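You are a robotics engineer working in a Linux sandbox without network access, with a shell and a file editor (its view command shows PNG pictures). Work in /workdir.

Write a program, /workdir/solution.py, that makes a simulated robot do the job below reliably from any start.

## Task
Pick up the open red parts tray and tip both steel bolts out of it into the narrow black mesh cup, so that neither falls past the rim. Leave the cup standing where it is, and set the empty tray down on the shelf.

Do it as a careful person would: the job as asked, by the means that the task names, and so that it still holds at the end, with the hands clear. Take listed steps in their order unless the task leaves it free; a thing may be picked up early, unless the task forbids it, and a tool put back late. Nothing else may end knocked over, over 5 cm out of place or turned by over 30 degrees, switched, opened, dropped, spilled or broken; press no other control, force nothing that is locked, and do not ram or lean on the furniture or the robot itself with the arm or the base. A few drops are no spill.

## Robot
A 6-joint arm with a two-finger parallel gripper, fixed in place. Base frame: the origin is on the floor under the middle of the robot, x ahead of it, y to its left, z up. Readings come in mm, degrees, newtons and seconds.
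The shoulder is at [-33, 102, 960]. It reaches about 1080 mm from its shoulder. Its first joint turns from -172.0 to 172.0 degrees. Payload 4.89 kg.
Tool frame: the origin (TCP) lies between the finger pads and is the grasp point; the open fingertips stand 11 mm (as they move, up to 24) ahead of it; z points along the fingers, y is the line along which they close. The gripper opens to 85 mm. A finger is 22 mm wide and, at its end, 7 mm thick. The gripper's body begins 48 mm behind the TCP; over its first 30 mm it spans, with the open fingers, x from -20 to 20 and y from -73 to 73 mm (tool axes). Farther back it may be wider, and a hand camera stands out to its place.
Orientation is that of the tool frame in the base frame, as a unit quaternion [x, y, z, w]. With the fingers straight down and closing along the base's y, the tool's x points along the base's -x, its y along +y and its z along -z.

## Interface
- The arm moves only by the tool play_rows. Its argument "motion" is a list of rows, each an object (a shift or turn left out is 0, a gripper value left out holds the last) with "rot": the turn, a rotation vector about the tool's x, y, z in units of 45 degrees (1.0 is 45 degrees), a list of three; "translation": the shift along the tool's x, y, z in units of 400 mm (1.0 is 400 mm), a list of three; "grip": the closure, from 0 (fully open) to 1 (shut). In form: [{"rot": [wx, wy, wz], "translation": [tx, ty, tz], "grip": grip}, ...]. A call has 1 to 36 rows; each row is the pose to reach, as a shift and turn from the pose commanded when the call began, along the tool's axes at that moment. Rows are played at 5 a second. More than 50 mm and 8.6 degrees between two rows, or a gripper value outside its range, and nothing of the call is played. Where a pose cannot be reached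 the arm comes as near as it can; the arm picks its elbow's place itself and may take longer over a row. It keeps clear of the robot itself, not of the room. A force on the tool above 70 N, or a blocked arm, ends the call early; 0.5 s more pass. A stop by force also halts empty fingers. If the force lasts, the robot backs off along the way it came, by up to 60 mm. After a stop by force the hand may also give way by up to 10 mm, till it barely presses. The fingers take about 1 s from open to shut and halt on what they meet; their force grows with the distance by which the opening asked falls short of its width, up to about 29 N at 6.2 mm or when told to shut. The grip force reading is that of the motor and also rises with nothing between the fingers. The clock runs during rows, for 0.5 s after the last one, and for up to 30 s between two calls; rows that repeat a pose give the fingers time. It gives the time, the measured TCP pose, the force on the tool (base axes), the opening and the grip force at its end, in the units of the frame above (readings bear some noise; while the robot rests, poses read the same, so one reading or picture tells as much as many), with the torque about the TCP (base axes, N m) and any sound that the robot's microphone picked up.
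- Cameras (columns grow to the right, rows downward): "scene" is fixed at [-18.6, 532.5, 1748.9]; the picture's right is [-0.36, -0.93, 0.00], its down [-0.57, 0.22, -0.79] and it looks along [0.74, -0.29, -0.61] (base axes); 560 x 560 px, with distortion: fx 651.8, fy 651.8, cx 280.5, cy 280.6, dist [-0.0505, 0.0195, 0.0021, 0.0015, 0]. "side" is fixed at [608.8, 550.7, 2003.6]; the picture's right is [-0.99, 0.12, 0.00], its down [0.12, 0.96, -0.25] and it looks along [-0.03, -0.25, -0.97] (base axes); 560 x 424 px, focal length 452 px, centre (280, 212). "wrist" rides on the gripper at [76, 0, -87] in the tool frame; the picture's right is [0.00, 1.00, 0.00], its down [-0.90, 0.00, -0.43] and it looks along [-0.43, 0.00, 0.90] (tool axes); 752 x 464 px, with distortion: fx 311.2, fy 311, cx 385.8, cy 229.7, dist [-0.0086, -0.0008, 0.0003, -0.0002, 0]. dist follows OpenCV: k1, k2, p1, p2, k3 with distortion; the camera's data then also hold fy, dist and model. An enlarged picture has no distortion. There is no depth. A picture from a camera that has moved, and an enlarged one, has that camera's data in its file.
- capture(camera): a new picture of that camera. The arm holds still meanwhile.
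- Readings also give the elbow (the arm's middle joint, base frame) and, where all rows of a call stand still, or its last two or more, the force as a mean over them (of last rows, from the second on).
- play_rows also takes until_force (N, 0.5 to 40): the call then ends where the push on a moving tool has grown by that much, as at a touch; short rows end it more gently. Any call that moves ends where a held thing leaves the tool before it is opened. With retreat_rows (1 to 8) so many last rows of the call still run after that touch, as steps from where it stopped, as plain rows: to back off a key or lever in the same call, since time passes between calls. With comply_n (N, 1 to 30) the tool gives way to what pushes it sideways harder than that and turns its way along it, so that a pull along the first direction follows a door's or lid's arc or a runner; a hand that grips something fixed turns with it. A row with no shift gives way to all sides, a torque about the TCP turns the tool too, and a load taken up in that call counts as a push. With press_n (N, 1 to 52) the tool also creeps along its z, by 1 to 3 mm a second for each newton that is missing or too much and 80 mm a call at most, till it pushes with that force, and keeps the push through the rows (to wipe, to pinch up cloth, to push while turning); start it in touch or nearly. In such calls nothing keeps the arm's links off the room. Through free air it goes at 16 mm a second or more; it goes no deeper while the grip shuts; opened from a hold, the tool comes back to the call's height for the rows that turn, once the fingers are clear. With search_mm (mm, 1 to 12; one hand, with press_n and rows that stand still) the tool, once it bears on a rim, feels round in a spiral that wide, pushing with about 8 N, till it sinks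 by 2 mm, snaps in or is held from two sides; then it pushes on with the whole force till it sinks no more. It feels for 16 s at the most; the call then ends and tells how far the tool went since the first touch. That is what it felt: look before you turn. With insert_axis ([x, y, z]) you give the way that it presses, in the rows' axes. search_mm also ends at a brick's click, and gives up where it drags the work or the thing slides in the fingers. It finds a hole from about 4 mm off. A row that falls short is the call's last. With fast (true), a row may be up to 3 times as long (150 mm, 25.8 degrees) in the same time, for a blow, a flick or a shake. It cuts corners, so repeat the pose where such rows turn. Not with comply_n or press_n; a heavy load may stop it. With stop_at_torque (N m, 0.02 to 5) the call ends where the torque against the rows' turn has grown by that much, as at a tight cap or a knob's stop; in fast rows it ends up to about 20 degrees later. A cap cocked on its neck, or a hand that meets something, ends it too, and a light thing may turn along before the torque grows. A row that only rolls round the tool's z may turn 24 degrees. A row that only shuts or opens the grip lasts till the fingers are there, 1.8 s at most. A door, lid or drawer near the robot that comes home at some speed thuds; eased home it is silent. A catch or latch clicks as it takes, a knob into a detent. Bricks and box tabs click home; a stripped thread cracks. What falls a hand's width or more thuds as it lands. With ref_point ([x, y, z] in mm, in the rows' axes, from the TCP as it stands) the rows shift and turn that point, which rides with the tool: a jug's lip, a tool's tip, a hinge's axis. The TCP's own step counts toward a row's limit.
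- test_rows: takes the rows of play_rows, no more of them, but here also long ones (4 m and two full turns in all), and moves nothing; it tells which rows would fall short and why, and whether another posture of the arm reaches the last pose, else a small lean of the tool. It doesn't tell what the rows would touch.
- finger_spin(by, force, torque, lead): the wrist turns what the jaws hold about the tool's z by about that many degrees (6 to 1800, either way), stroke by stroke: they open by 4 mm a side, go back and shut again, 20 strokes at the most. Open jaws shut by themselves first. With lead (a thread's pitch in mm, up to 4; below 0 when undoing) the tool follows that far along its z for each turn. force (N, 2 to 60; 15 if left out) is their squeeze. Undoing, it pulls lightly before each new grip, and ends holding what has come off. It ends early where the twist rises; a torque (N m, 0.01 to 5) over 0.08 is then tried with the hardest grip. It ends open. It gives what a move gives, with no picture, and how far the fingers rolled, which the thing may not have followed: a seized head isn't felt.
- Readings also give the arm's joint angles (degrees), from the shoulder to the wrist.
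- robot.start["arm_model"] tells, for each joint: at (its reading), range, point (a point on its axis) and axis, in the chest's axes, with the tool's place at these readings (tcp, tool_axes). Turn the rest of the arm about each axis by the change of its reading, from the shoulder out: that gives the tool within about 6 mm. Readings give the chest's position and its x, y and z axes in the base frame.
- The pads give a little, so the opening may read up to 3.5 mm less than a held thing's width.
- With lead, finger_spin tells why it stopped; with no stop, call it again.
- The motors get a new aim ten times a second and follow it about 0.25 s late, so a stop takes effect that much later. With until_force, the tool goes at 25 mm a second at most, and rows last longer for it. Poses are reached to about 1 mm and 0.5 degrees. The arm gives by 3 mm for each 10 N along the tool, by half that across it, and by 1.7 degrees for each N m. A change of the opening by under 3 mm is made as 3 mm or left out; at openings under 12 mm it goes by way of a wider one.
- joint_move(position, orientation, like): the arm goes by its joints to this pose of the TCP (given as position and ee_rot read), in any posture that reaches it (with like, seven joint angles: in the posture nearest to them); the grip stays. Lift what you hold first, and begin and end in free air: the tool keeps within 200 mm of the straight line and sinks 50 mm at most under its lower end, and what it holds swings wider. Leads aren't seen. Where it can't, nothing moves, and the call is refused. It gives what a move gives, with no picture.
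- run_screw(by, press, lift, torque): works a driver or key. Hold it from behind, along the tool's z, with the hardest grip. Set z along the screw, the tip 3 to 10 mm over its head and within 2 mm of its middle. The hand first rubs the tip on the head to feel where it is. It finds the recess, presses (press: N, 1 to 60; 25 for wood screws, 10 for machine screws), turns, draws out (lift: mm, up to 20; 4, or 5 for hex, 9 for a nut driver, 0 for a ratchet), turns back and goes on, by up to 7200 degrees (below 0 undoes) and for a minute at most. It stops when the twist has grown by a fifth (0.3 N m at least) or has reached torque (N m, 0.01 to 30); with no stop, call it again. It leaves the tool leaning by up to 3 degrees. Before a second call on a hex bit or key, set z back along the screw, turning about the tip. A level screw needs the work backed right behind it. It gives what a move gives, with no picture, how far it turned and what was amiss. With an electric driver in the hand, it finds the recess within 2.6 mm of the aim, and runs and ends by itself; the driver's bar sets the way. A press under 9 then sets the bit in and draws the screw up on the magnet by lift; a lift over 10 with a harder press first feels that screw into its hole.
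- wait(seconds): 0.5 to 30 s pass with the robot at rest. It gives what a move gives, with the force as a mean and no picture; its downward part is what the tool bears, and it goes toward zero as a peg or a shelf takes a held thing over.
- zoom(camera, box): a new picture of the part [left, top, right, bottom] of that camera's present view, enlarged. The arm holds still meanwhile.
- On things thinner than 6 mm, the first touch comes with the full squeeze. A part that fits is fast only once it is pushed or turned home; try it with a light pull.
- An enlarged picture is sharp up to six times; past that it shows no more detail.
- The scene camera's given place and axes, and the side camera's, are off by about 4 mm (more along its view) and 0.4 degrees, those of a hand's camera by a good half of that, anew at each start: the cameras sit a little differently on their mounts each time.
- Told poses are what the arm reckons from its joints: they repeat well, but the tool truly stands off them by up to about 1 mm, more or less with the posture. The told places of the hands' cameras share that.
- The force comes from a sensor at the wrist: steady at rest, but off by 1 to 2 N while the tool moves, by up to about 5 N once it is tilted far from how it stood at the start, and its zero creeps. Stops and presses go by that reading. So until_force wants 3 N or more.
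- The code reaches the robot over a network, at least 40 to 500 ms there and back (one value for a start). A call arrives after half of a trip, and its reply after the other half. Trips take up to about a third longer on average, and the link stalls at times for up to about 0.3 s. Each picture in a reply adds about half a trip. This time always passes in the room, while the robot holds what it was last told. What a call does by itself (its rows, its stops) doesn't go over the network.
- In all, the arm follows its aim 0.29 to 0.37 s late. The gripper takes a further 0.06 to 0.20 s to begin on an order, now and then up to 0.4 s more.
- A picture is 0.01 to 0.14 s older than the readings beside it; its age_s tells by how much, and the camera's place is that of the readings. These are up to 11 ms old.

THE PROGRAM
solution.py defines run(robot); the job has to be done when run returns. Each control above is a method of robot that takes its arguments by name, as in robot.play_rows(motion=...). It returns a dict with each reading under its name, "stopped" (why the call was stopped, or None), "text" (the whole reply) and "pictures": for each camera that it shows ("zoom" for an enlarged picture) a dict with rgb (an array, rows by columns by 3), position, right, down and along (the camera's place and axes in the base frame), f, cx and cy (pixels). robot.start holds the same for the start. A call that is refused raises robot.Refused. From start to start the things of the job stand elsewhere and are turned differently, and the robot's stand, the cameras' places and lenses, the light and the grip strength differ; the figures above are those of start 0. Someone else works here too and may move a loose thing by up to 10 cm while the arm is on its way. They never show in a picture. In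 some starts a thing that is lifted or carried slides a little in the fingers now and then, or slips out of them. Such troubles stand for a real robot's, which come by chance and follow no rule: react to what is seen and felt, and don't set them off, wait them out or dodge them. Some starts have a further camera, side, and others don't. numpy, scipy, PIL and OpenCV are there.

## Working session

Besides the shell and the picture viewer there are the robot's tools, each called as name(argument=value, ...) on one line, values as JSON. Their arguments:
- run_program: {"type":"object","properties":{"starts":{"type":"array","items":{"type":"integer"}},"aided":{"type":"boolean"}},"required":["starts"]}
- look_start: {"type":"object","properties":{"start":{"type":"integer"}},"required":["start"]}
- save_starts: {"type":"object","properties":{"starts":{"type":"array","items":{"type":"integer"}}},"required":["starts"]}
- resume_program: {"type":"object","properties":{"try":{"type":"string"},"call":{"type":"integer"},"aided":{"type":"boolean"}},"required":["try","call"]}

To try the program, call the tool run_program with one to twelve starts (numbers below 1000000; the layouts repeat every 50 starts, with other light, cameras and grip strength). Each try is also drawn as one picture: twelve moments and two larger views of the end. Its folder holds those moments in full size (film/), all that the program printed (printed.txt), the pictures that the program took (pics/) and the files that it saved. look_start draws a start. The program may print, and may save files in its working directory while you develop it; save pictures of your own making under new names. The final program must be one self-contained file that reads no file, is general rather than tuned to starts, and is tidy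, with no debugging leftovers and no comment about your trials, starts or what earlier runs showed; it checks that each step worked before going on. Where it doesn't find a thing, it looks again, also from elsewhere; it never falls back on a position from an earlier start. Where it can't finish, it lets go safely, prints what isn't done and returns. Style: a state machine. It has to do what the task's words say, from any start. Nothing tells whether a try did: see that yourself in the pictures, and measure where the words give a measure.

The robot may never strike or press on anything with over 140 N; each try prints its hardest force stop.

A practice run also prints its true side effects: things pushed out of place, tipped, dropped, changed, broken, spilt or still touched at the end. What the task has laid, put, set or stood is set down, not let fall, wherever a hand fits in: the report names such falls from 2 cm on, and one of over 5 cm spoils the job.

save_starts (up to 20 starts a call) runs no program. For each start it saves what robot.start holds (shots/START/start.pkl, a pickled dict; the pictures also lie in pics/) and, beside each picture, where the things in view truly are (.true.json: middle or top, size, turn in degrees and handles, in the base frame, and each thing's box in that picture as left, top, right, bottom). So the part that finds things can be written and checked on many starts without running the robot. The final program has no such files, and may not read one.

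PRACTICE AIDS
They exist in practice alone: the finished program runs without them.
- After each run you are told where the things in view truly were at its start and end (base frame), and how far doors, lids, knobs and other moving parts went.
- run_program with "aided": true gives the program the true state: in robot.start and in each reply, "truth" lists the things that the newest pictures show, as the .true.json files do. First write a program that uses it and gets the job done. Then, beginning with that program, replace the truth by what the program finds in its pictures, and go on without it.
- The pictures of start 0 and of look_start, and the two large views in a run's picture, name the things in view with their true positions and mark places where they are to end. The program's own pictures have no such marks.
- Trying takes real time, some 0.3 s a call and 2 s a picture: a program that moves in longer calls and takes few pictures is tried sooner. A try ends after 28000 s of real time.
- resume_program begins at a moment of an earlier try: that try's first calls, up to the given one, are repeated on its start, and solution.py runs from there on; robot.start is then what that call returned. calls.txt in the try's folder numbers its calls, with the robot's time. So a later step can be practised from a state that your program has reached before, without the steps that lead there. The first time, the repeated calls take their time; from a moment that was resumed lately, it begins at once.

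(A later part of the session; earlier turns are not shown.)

View /tmp/t.png

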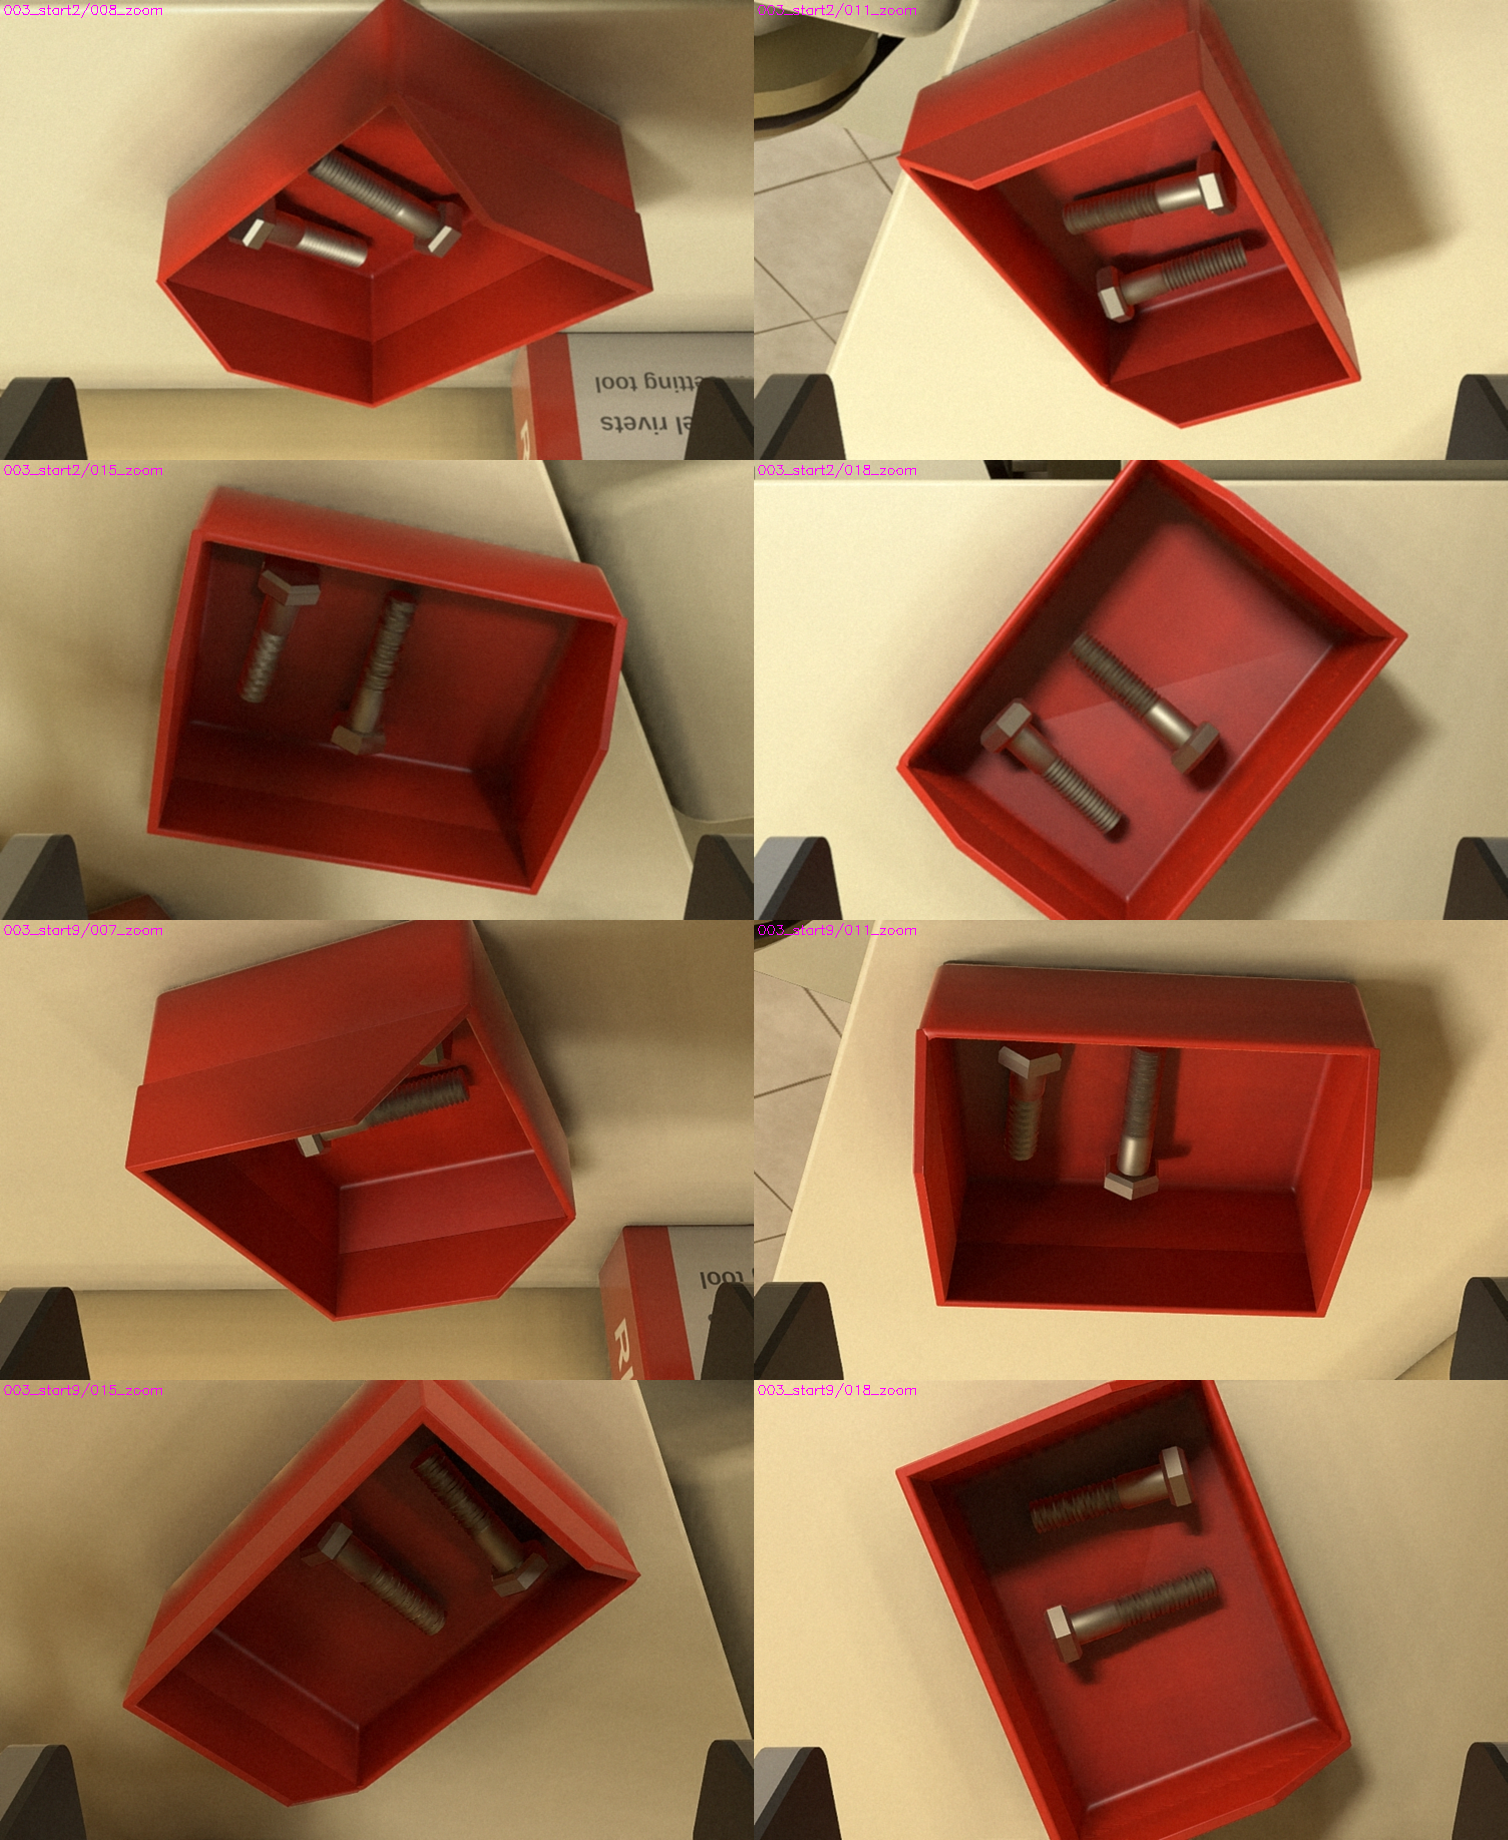

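View /tmp/o.png

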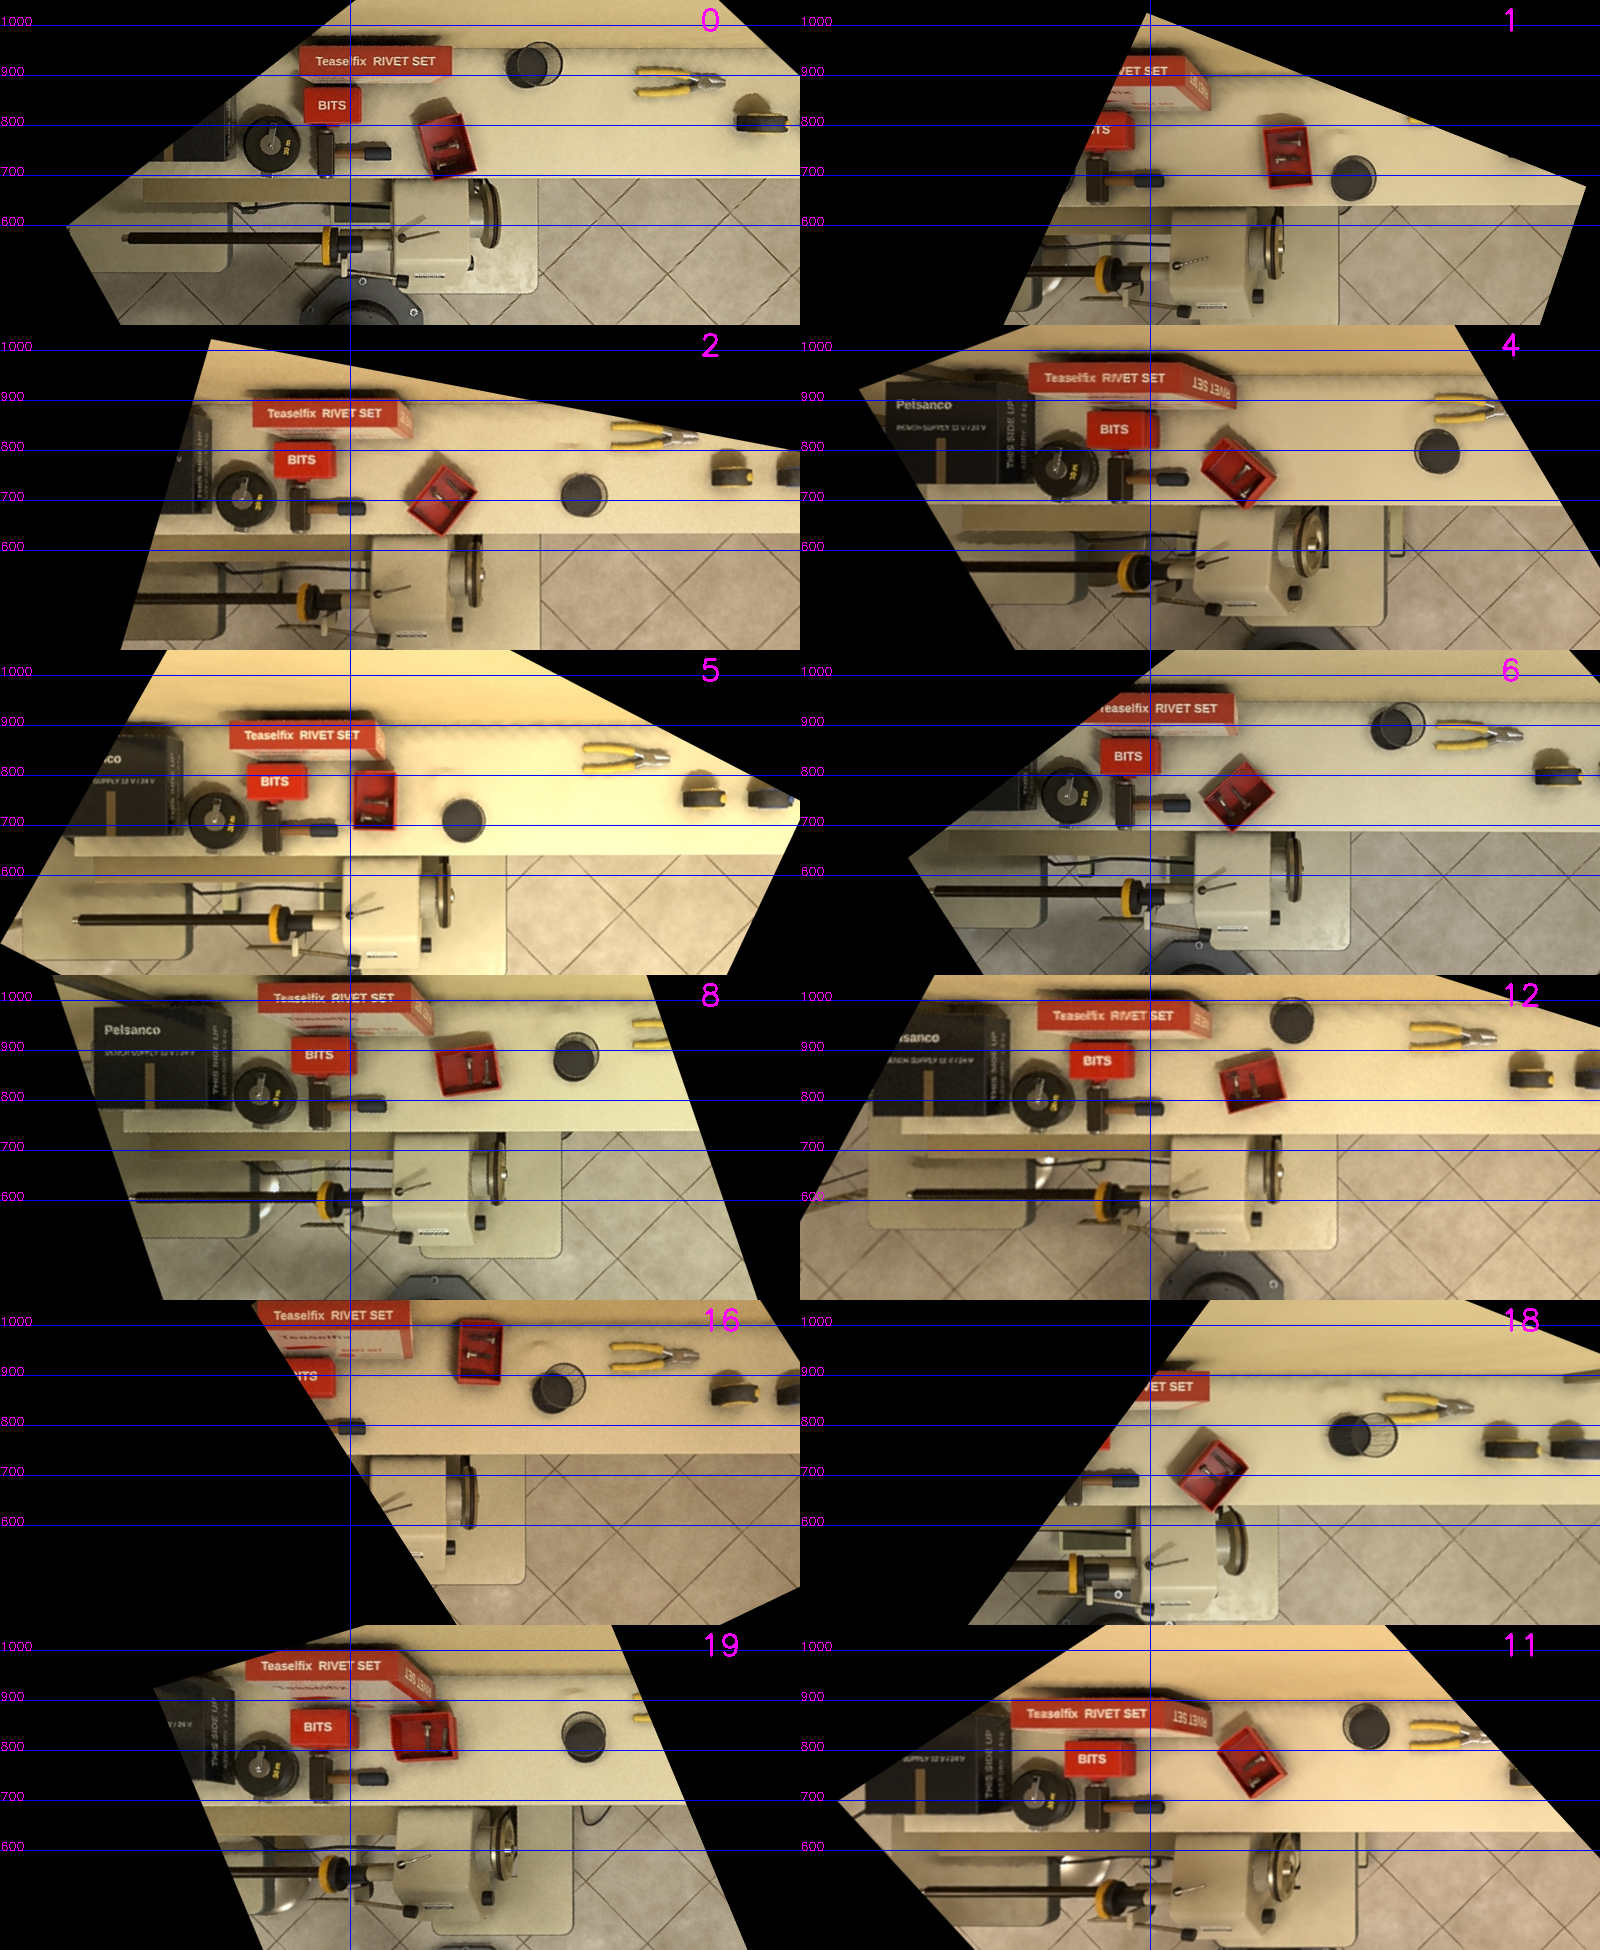

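```bash
mkdir -p /workdir/dev; cd /workdir; cat > dev/fitshape.py <<'E'
import pickle, numpy as np, cv2
from scipy.optimize import least_squares
from scipy.spatial.transform import Rotation as Rot
from scipy.ndimage import map_coordinates
def proj(p,X,c):
    M=np.array([p['right'],p['down'],p['along']])
    d=Rot.from_rotvec(np.radians(c[3:])).apply((X-p['position'])@M.T-c[:3])
    return np.stack([p['cx']+p['f']*d[:,0]/d[:,2],p['cy']+p['f']*d[:,1]/d[:,2]],-1)
def verts(s):
    L,W,H,hf,ky,bl,bw,fl,fw=s
    return np.array([[sx*a,b,c] for sx in (-1,1) for a,b,c in ((L,W,H),(L,ky,H),(fl,-fw,hf),(L,W,hf),(bl,bw,0),(bl,-bw,0))])
def red(rgb):
    f=rgb.astype(np.float32)+4
    return (f[...,0]-f[...,1])/(f[...,0]+f[...,1])
runs=[('runs/003_start2',[628,369,918,7]),('runs/003_start9',[665,362,918,-113])]
V=[[v for v in pickle.load(open(r+'/views.pkl','rb'))[2:] if 'dist' not in v] for r,_ in runs]
x0=np.r_[[57.5,42.5,52,29,-17,54,39,57.5,42.5],runs[0][1],np.zeros(6),runs[1][1],np.zeros(6)]
def world(x,k):
    p=x[9+10*k:13+10*k]; return Rot.from_euler('z',p[3],degrees=True).apply(verts(x[:9]))+p[:3], x[13+10*k:19+10*k]
x=x0.copy()
for rng in (20,10,5,4):
    obs=[]
    for k in range(2):
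        for v in V[k]:
            X,c=world(x,k); u=proj(v,X,c); h=cv2.convexHull(u.astype(np.float32),returnPoints=False)[:,0]; R=cv2.GaussianBlur(red(v['rgb']),(0,0),0.8)
            for a,b in zip(h,np.roll(h,-1)):
                e=u[b]-u[a]; l=np.linalg.norm(e); n=np.array([e[1],-e[0]])/l
                if n@(u[a]-u.mean(0))<0: n=-n
                for t in np.arange(6,l-6,6)/l:
                    q=u[a]+t*e; ss=np.arange(-rng,rng+.1,.25); pts=q+ss[:,None]*n
                    if pts.min()<2 or pts[:,0].max()>750 or pts[:,1].max()>456: continue
                    pr=map_coordinates(R,[pts[:,1],pts[:,0]],order=1); g=pr[:-4]-pr[4:]; i=g.argmax()
                    if g[i]>0.05: obs.append((k,id(v),a,b,t,*pts[i+2],*n))
    obs=np.array(obs)
    def res(x):
        out=[]
        for k in range(2):
            X,c=world(x,k)
            for v in V[k]:
                o=obs[obs[:,1]==id(v)]; u=proj(v,X,c); q=u[o[:,2].astype(int)]*(1-o[:,4:5])+u[o[:,3].astype(int)]*o[:,4:5]
                out.append(((q-o[:,5:7])*o[:,7:9]).sum(1))
            out.append(c/np.array([2,2,2,.25,.25,.25]))
        return np.concatenate(out)
    r=least_squares(res,x,loss='soft_l1',f_scale=0.7); x=r.x
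    print(len(obs),np.median(abs(r.fun)),np.round(x,1))
ims=[]
for k in range(2):
    for v in V[k][:2]:
        X,c=world(x,k); im=v['rgb'][...,::-1].copy()
        for u in proj(v,X,c): cv2.circle(im,tuple(np.round(u).astype(int)),2,(255,255,0),-1)
        ims.append(im)
cv2.imwrite('/tmp/t.png',np.vstack([np.hstack(ims[:2]),np.hstack(ims[2:])]))
E
python3 dev/fitshape.py
```

```text
1382 0.3289240312738911 [ 5.740e+01  4.150e+01  5.330e+01  3.040e+01 -1.550e+01  5.480e+01
  4.130e+01  5.740e+01  4.310e+01  6.289e+02  3.700e+02  9.169e+02
  6.500e+00 -2.500e+00 -1.500e+00 -3.800e+00  1.000e-01 -1.000e-01
 -3.000e-01  6.661e+02  3.622e+02  9.171e+02 -1.138e+02 -0.000e+00
  1.000e+00 -1.400e+00 -0.000e+00  4.000e-01 -6.000e-01]
1394 0.29634449859004225 [ 5.750e+01  4.160e+01  5.310e+01  3.020e+01 -1.530e+01  5.500e+01
  4.140e+01  5.740e+01  4.310e+01  6.289e+02  3.699e+02  9.171e+02
  6.400e+00 -2.200e+00 -1.500e+00 -4.200e+00  1.000e-01 -1.000e-01
 -3.000e-01  6.661e+02  3.622e+02  9.172e+02 -1.137e+02 -2.000e-01
  1.200e+00 -1.600e+00 -0.000e+00  4.000e-01 -5.000e-01]
1408 0.2665391685421121 [ 5.750e+01  4.170e+01  5.310e+01  3.020e+01 -1.530e+01  5.500e+01
  4.140e+01  5.740e+01  4.310e+01  6.290e+02  3.699e+02  9.171e+02
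  6.400e+00 -2.100e+00 -1.500e+00 -4.100e+00  1.000e-01 -1.000e-01
 -4.000e-01  6.660e+02  3.622e+02  9.172e+02 -1.137e+02 -3.000e-01
  1.200e+00 -1.600e+00 -1.000e-01  4.000e-01 -5.000e-01]
1405 0.25758701057254 [ 5.740e+01  4.160e+01  5.300e+01  3.010e+01 -1.530e+01  5.500e+01
  4.140e+01  5.730e+01  4.300e+01  6.290e+02  3.699e+02  9.172e+02
  6.400e+00 -2.100e+00 -1.400e+00 -3.700e+00  1.000e-01 -1.000e-01
 -4.000e-01  6.660e+02  3.622e+02  9.173e+02 -1.137e+02 -4.000e-01
  1.300e+00 -1.200e+00 -1.000e-01  3.000e-01 -5.000e-01]
```

View /tmp/t.png

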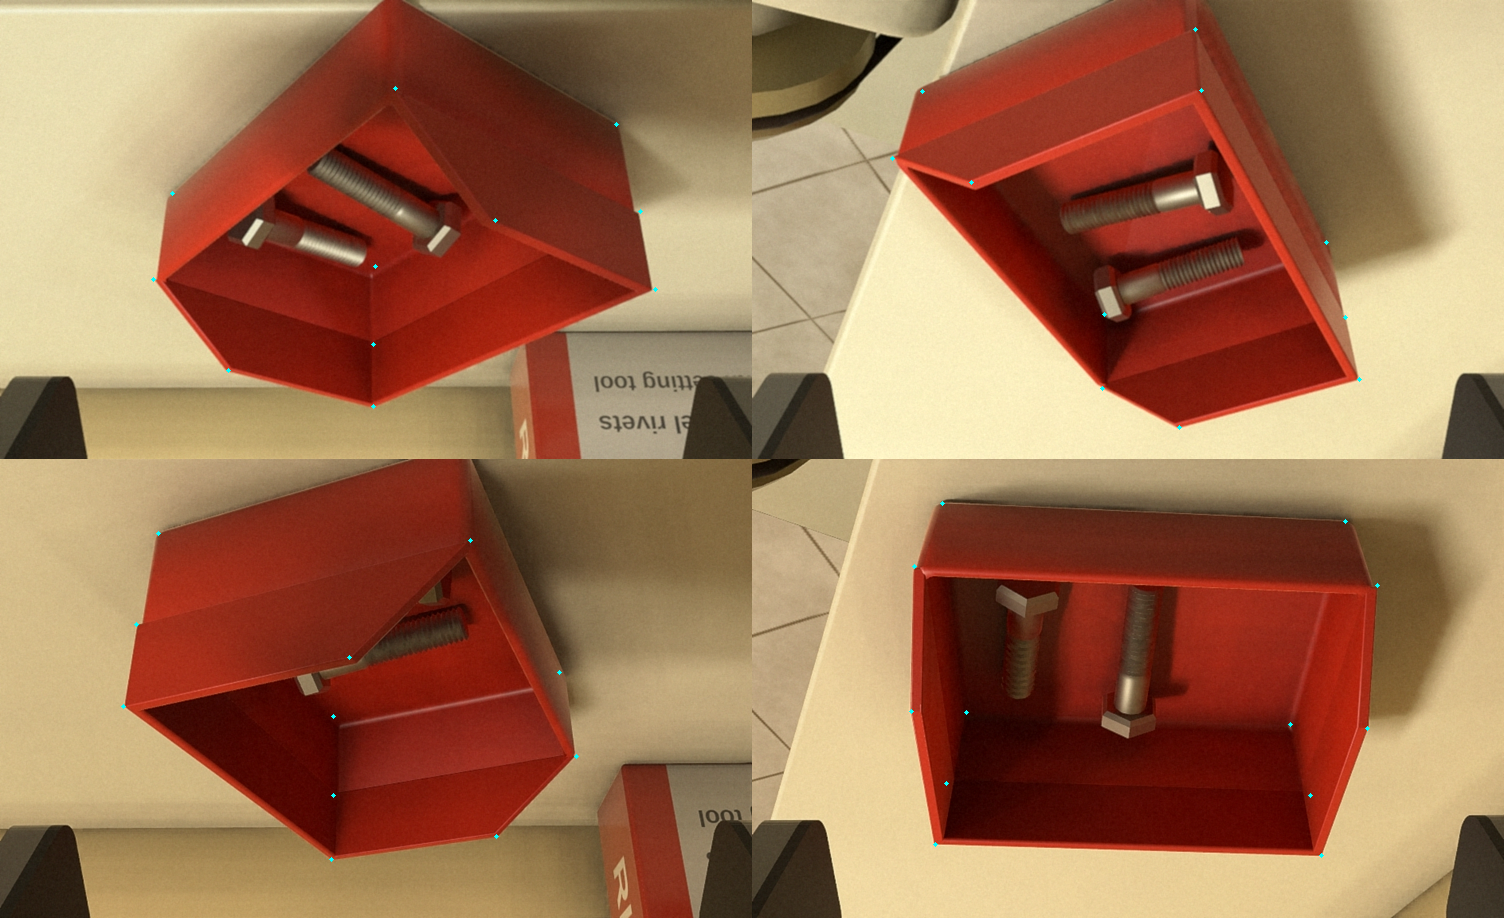

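```bash
cd /workdir; cat > dev/dip.py <<'E'
import numpy as np
from scipy.spatial import ConvexHull
from scipy.spatial.transform import Rotation as Rot
V=np.array([[sx*a,b,c] for sx in (-1,1) for a,b,c in ((57.5,42.4,52.4),(57.5,-14.7,52.4),(57.4,-42.4,29.5),(57.5,42.4,29.5),(55,41,0),(55,-40.7,0))])
eq=ConvexHull(V).equations
ang=np.radians(np.arange(0,360,4)); rim=np.concatenate([np.stack([r*np.cos(ang),r*np.sin(ang)],1) for r in (35.5,38,40.5)])
def lip_height(R,lip,off,c=4):
    n=eq[:,:3]@R.T; h=-eq[:,3]-eq[:,:3]@lip+c
    p=rim-off; rest=h-p@n[:,:2].T
    nz=np.where(abs(n[:,2])<1e-6,1e-6,n[:,2]); z=rest/nz
    lo=np.where(nz<0,z,-1e9).max(1); hi=np.where(nz>0,z,1e9).min(1)
    return (-lo[lo<=hi]).max()
for name,lip,sy in (('front',V[8],-1),('back',V[6],1)):
  for phi in (35,45,55):
    print(name,phi)
    d=np.array([np.cos(np.radians(phi)),sy*np.sin(np.radians(phi))])
    for th in (60,80,90,100,110,120,130,140):
        R=(Rot.from_euler('y',th,degrees=True)*Rot.from_euler('z',-np.arctan2(d[1],d[0]))).as_matrix()
        s=f'  th {th}: '
        for f in (-16,-8,0,8):
            hs=[(lip_height(R,lip,np.array([f,l])),l) for l in range(-12,13,2)]
            s+=f' f{f}: {lip_height(R,lip,np.array([f,0])):5.1f} best {min(hs)[0]:5.1f}@{min(hs)[1]:3d} |'
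        print(s)
E
python3 dev/dip.py
```

```text
front 35
  th 60:  f-16:  16.4 best  15.1@-12 | f-8:  17.8 best  17.0@ -8 | f0:   9.2 best   9.2@ -6 | f8:   3.8 best   1.4@ -6 |
  th 80:  f-16:   6.7 best   6.2@  2 | f-8:   7.3 best   6.8@  2 | f0:  -0.6 best  -0.8@ -2 | f8:  -8.4 best -12.6@ -6 |
  th 90:  f-16:   3.0 best   2.6@  2 | f-8:   2.2 best   1.8@  2 | f0:  -6.9 best  -8.3@ -2 | f8:  -8.8 best -11.9@-12 |
  th 100:  f-16:  -0.4 best  -0.7@  2 | f-8:  -2.7 best  -3.0@  2 | f0:  -6.3 best -10.4@ -8 | f8:  -4.4 best  -6.3@ -8 |
  th 110:  f-16:  -4.0 best  -4.3@  2 | f-8:  -4.7 best  -7.7@ -8 | f0:  -1.8 best  -6.7@-12 | f8:  -0.7 best  -1.7@-10 |
  th 120:  f-16:  -1.8 best  -7.2@-10 | f-8:   0.4 best  -4.5@-12 | f0:   3.0 best  -0.5@-12 | f8:   3.5 best   2.9@  2 |
  th 130:  f-16:   3.9 best  -1.3@-12 | f-8:   6.0 best   1.2@-12 | f0:   8.1 best   4.5@-12 | f8:   7.7 best   6.6@ 12 |
  th 140:  f-16:   8.6 best   5.0@-12 | f-8:  10.1 best   7.0@-12 | f0:  12.2 best   9.9@-12 | f8:  11.5 best  10.8@ 10 |
front 45
  th 60:  f-16:  16.8 best  15.2@-12 | f-8:  18.1 best  17.1@ -8 | f0:   8.7 best   8.7@  0 | f8:   1.0 best   1.0@  0 |
  th 80:  f-16:   7.1 best   6.3@  2 | f-8:   7.6 best   6.8@  2 | f0:  -0.9 best  -0.9@  0 | f8: -13.9 best -13.9@  0 |
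  th 90:  f-16:   3.4 best   2.6@  4 | f-8:   2.5 best   1.9@  4 | f0:  -9.2 best  -9.2@  0 | f8: -13.0 best -14.6@ -6 |
  th 100:  f-16:   0.1 best  -0.8@  4 | f-8:  -2.3 best  -2.9@  4 | f0: -10.6 best -14.3@ -4 | f8:  -7.6 best -10.0@ -8 |
  th 110:  f-16:  -3.5 best  -4.3@  4 | f-8:  -7.5 best  -8.0@  4 | f0:  -5.6 best -10.5@-12 | f8:  -3.1 best  -5.0@-10 |
  th 120:  f-16:  -7.4 best  -7.8@ -6 | f-8:  -4.3 best -10.1@-12 | f0:  -0.8 best  -4.0@-12 | f8:   0.9 best   0.0@-10 |
  th 130:  f-16:  -0.9 best  -7.7@-12 | f-8:   1.9 best  -3.6@-12 | f0:   4.4 best   2.1@-12 | f8:   5.3 best   4.3@  2 |
  th 140:  f-16:   5.0 best   0.3@-12 | f-8:   7.0 best   3.1@-12 | f0:  10.3 best   7.1@-12 | f8:   9.5 best   8.8@  8 |
front 55
  th 60:  f-16:  17.3 best  15.4@-12 | f-8:  18.5 best  17.4@ -6 | f0:  10.0 best   9.1@  4 | f8:   4.8 best   2.4@  6 |
  th 80:  f-16:   7.5 best   6.3@ -4 | f-8:   8.0 best   7.1@ -4 | f0:  -0.1 best  -0.6@  2 | f8:  -7.4 best -12.9@  8 |
  th 90:  f-16:   3.5 best   2.9@ -4 | f-8:   3.0 best   1.9@  4 | f0:  -6.0 best  -8.8@  4 | f8: -15.8 best -16.5@  2 |
  th 100:  f-16:   0.2 best  -0.5@ -6 | f-8:  -1.8 best  -2.9@  4 | f0: -14.8 best -15.0@  2 | f8: -10.9 best -12.7@ -8 |
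  th 110:  f-16:  -3.3 best  -4.1@ -6 | f-8:  -6.9 best  -8.0@  4 | f0:  -9.3 best -12.5@ -8 | f8:  -5.5 best  -7.5@-12 |
  th 120:  f-16:  -7.3 best  -7.9@  6 | f-8:  -9.1 best -12.2@ -6 | f0:  -3.2 best  -6.3@-12 | f8:  -1.5 best  -2.4@ -6 |
  th 130:  f-16:  -6.5 best  -9.9@ -8 | f-8:  -1.9 best  -6.3@-12 | f0:   2.3 best   0.5@-12 | f8:   2.9 best   2.6@-12 |
  th 140:  f-16:   0.3 best  -3.6@-12 | f-8:   4.3 best   0.6@-12 | f0:   7.7 best   6.0@-12 | f8:   7.8 best   7.0@  2 |
back 35
  th 60:  f-16:  18.9 best  17.5@ 12 | f-8:  22.5 best  21.1@ 12 | f0:  26.0 best  24.8@ 12 | f8:  28.8 best  28.6@ 12 |
  th 80:  f-16:   9.0 best   8.4@ -2 | f-8:   9.6 best   9.0@ -2 | f0:  10.1 best   9.8@ -2 | f8:  10.7 best  10.5@ -2 |
  th 90:  f-16:   4.9 best   4.5@ -2 | f-8:   4.4 best   4.1@ -2 | f0:   3.6 best   3.3@ -2 | f8:   2.8 best   2.4@ -2 |
  th 100:  f-16:   1.5 best   1.2@ -2 | f-8:  -0.3 best  -0.6@ -2 | f0:  -2.6 best  -2.9@ -2 | f8:  -4.9 best  -5.2@ -2 |
  th 110:  f-16:  -1.9 best  -2.2@ -2 | f-8:  -5.3 best  -5.6@ -2 | f0:  -9.2 best  -9.5@ -2 | f8: -13.1 best -13.4@ -2 |
  th 120:  f-16:  -5.6 best  -6.0@ -2 | f-8: -11.0 best -11.3@ -2 | f0: -15.0 best -16.0@  8 | f8: -12.5 best -16.0@  6 |
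  th 130:  f-16: -10.0 best -10.4@ -2 | f-8: -13.5 best -16.8@ 10 | f0: -12.3 best -14.9@ 10 | f8: -10.3 best -12.6@ 10 |
  th 140:  f-16: -10.5 best -14.2@ 10 | f-8: -10.2 best -13.8@ 10 | f0:  -8.6 best -11.4@  8 | f8:  -6.4 best  -9.5@  8 |
back 45
  th 60:  f-16:  19.6 best  17.8@-10 | f-8:  23.0 best  21.4@ 12 | f0:  26.4 best  24.8@ 12 | f8:  28.8 best  28.6@ 12 |
  th 80:  f-16:   9.7 best   8.6@  4 | f-8:  10.2 best   9.2@  4 | f0:  10.6 best   9.9@ -2 | f8:  11.1 best  10.5@ -2 |
  th 90:  f-16:   5.7 best   4.7@ -4 | f-8:   5.1 best   4.2@  6 | f0:   4.2 best   3.3@ -4 | f8:   3.2 best   2.7@ -2 |
  th 100:  f-16:   2.3 best   1.3@  6 | f-8:   0.4 best  -0.6@  6 | f0:  -2.0 best  -2.9@ -4 | f8:  -4.4 best  -4.9@ -2 |
  th 110:  f-16:  -1.1 best  -2.1@  6 | f-8:  -4.5 best  -5.5@  6 | f0:  -8.6 best  -9.5@ -4 | f8: -12.6 best -13.1@ -2 |
  th 120:  f-16:  -4.7 best  -5.8@  6 | f-8: -10.2 best -11.1@ -4 | f0: -16.1 best -16.9@ -4 | f8: -17.8 best -17.8@  0 |
  th 130:  f-16:  -9.0 best -10.1@  6 | f-8: -17.1 best -17.7@ -2 | f0: -17.4 best -17.4@  0 | f8: -13.8 best -13.8@  0 |
  th 140:  f-16: -14.6 best -15.3@ -2 | f-8: -14.5 best -14.5@  0 | f0: -13.1 best -13.1@  0 | f8:  -9.5 best  -9.5@  2 |
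back 55
  th 60:  f-16:  19.3 best  17.8@-12 | f-8:  23.3 best  21.6@ 10 | f0:  27.1 best  25.2@ 12 | f8:  29.3 best  28.6@ 12 |
  th 80:  f-16:   9.1 best   8.5@  2 | f-8:  10.1 best   9.5@ 10 | f0:  11.0 best   9.8@  4 | f8:  11.6 best  10.7@  4 |
  th 90:  f-16:   4.9 best   4.5@  2 | f-8:   4.6 best   4.2@  4 | f0:   4.2 best   3.5@  4 | f8:   3.7 best   2.7@ -4 |
  th 100:  f-16:   1.5 best   1.2@  2 | f-8:  -0.1 best  -0.6@  4 | f0:  -2.0 best  -2.7@ -6 | f8:  -3.9 best  -4.9@ -4 |
  th 110:  f-16:  -1.9 best  -2.2@  2 | f-8:  -5.1 best  -5.6@  4 | f0:  -8.5 best  -9.2@ -6 | f8: -12.0 best -13.1@ -4 |
  th 120:  f-16:  -5.6 best  -6.0@  2 | f-8: -10.6 best -11.2@  4 | f0: -15.0 best -16.6@ -6 | f8: -12.5 best -16.0@-10 |
  th 130:  f-16: -10.0 best -10.4@  2 | f-8: -13.5 best -16.4@ -8 | f0: -12.3 best -14.9@ -8 | f8: -10.3 best -12.6@ -6 |
  th 140:  f-16: -10.5 best -14.2@-10 | f-8: -10.2 best -13.8@-10 | f0:  -8.6 best -11.4@-10 | f8:  -6.4 best  -9.5@ -8 |
```

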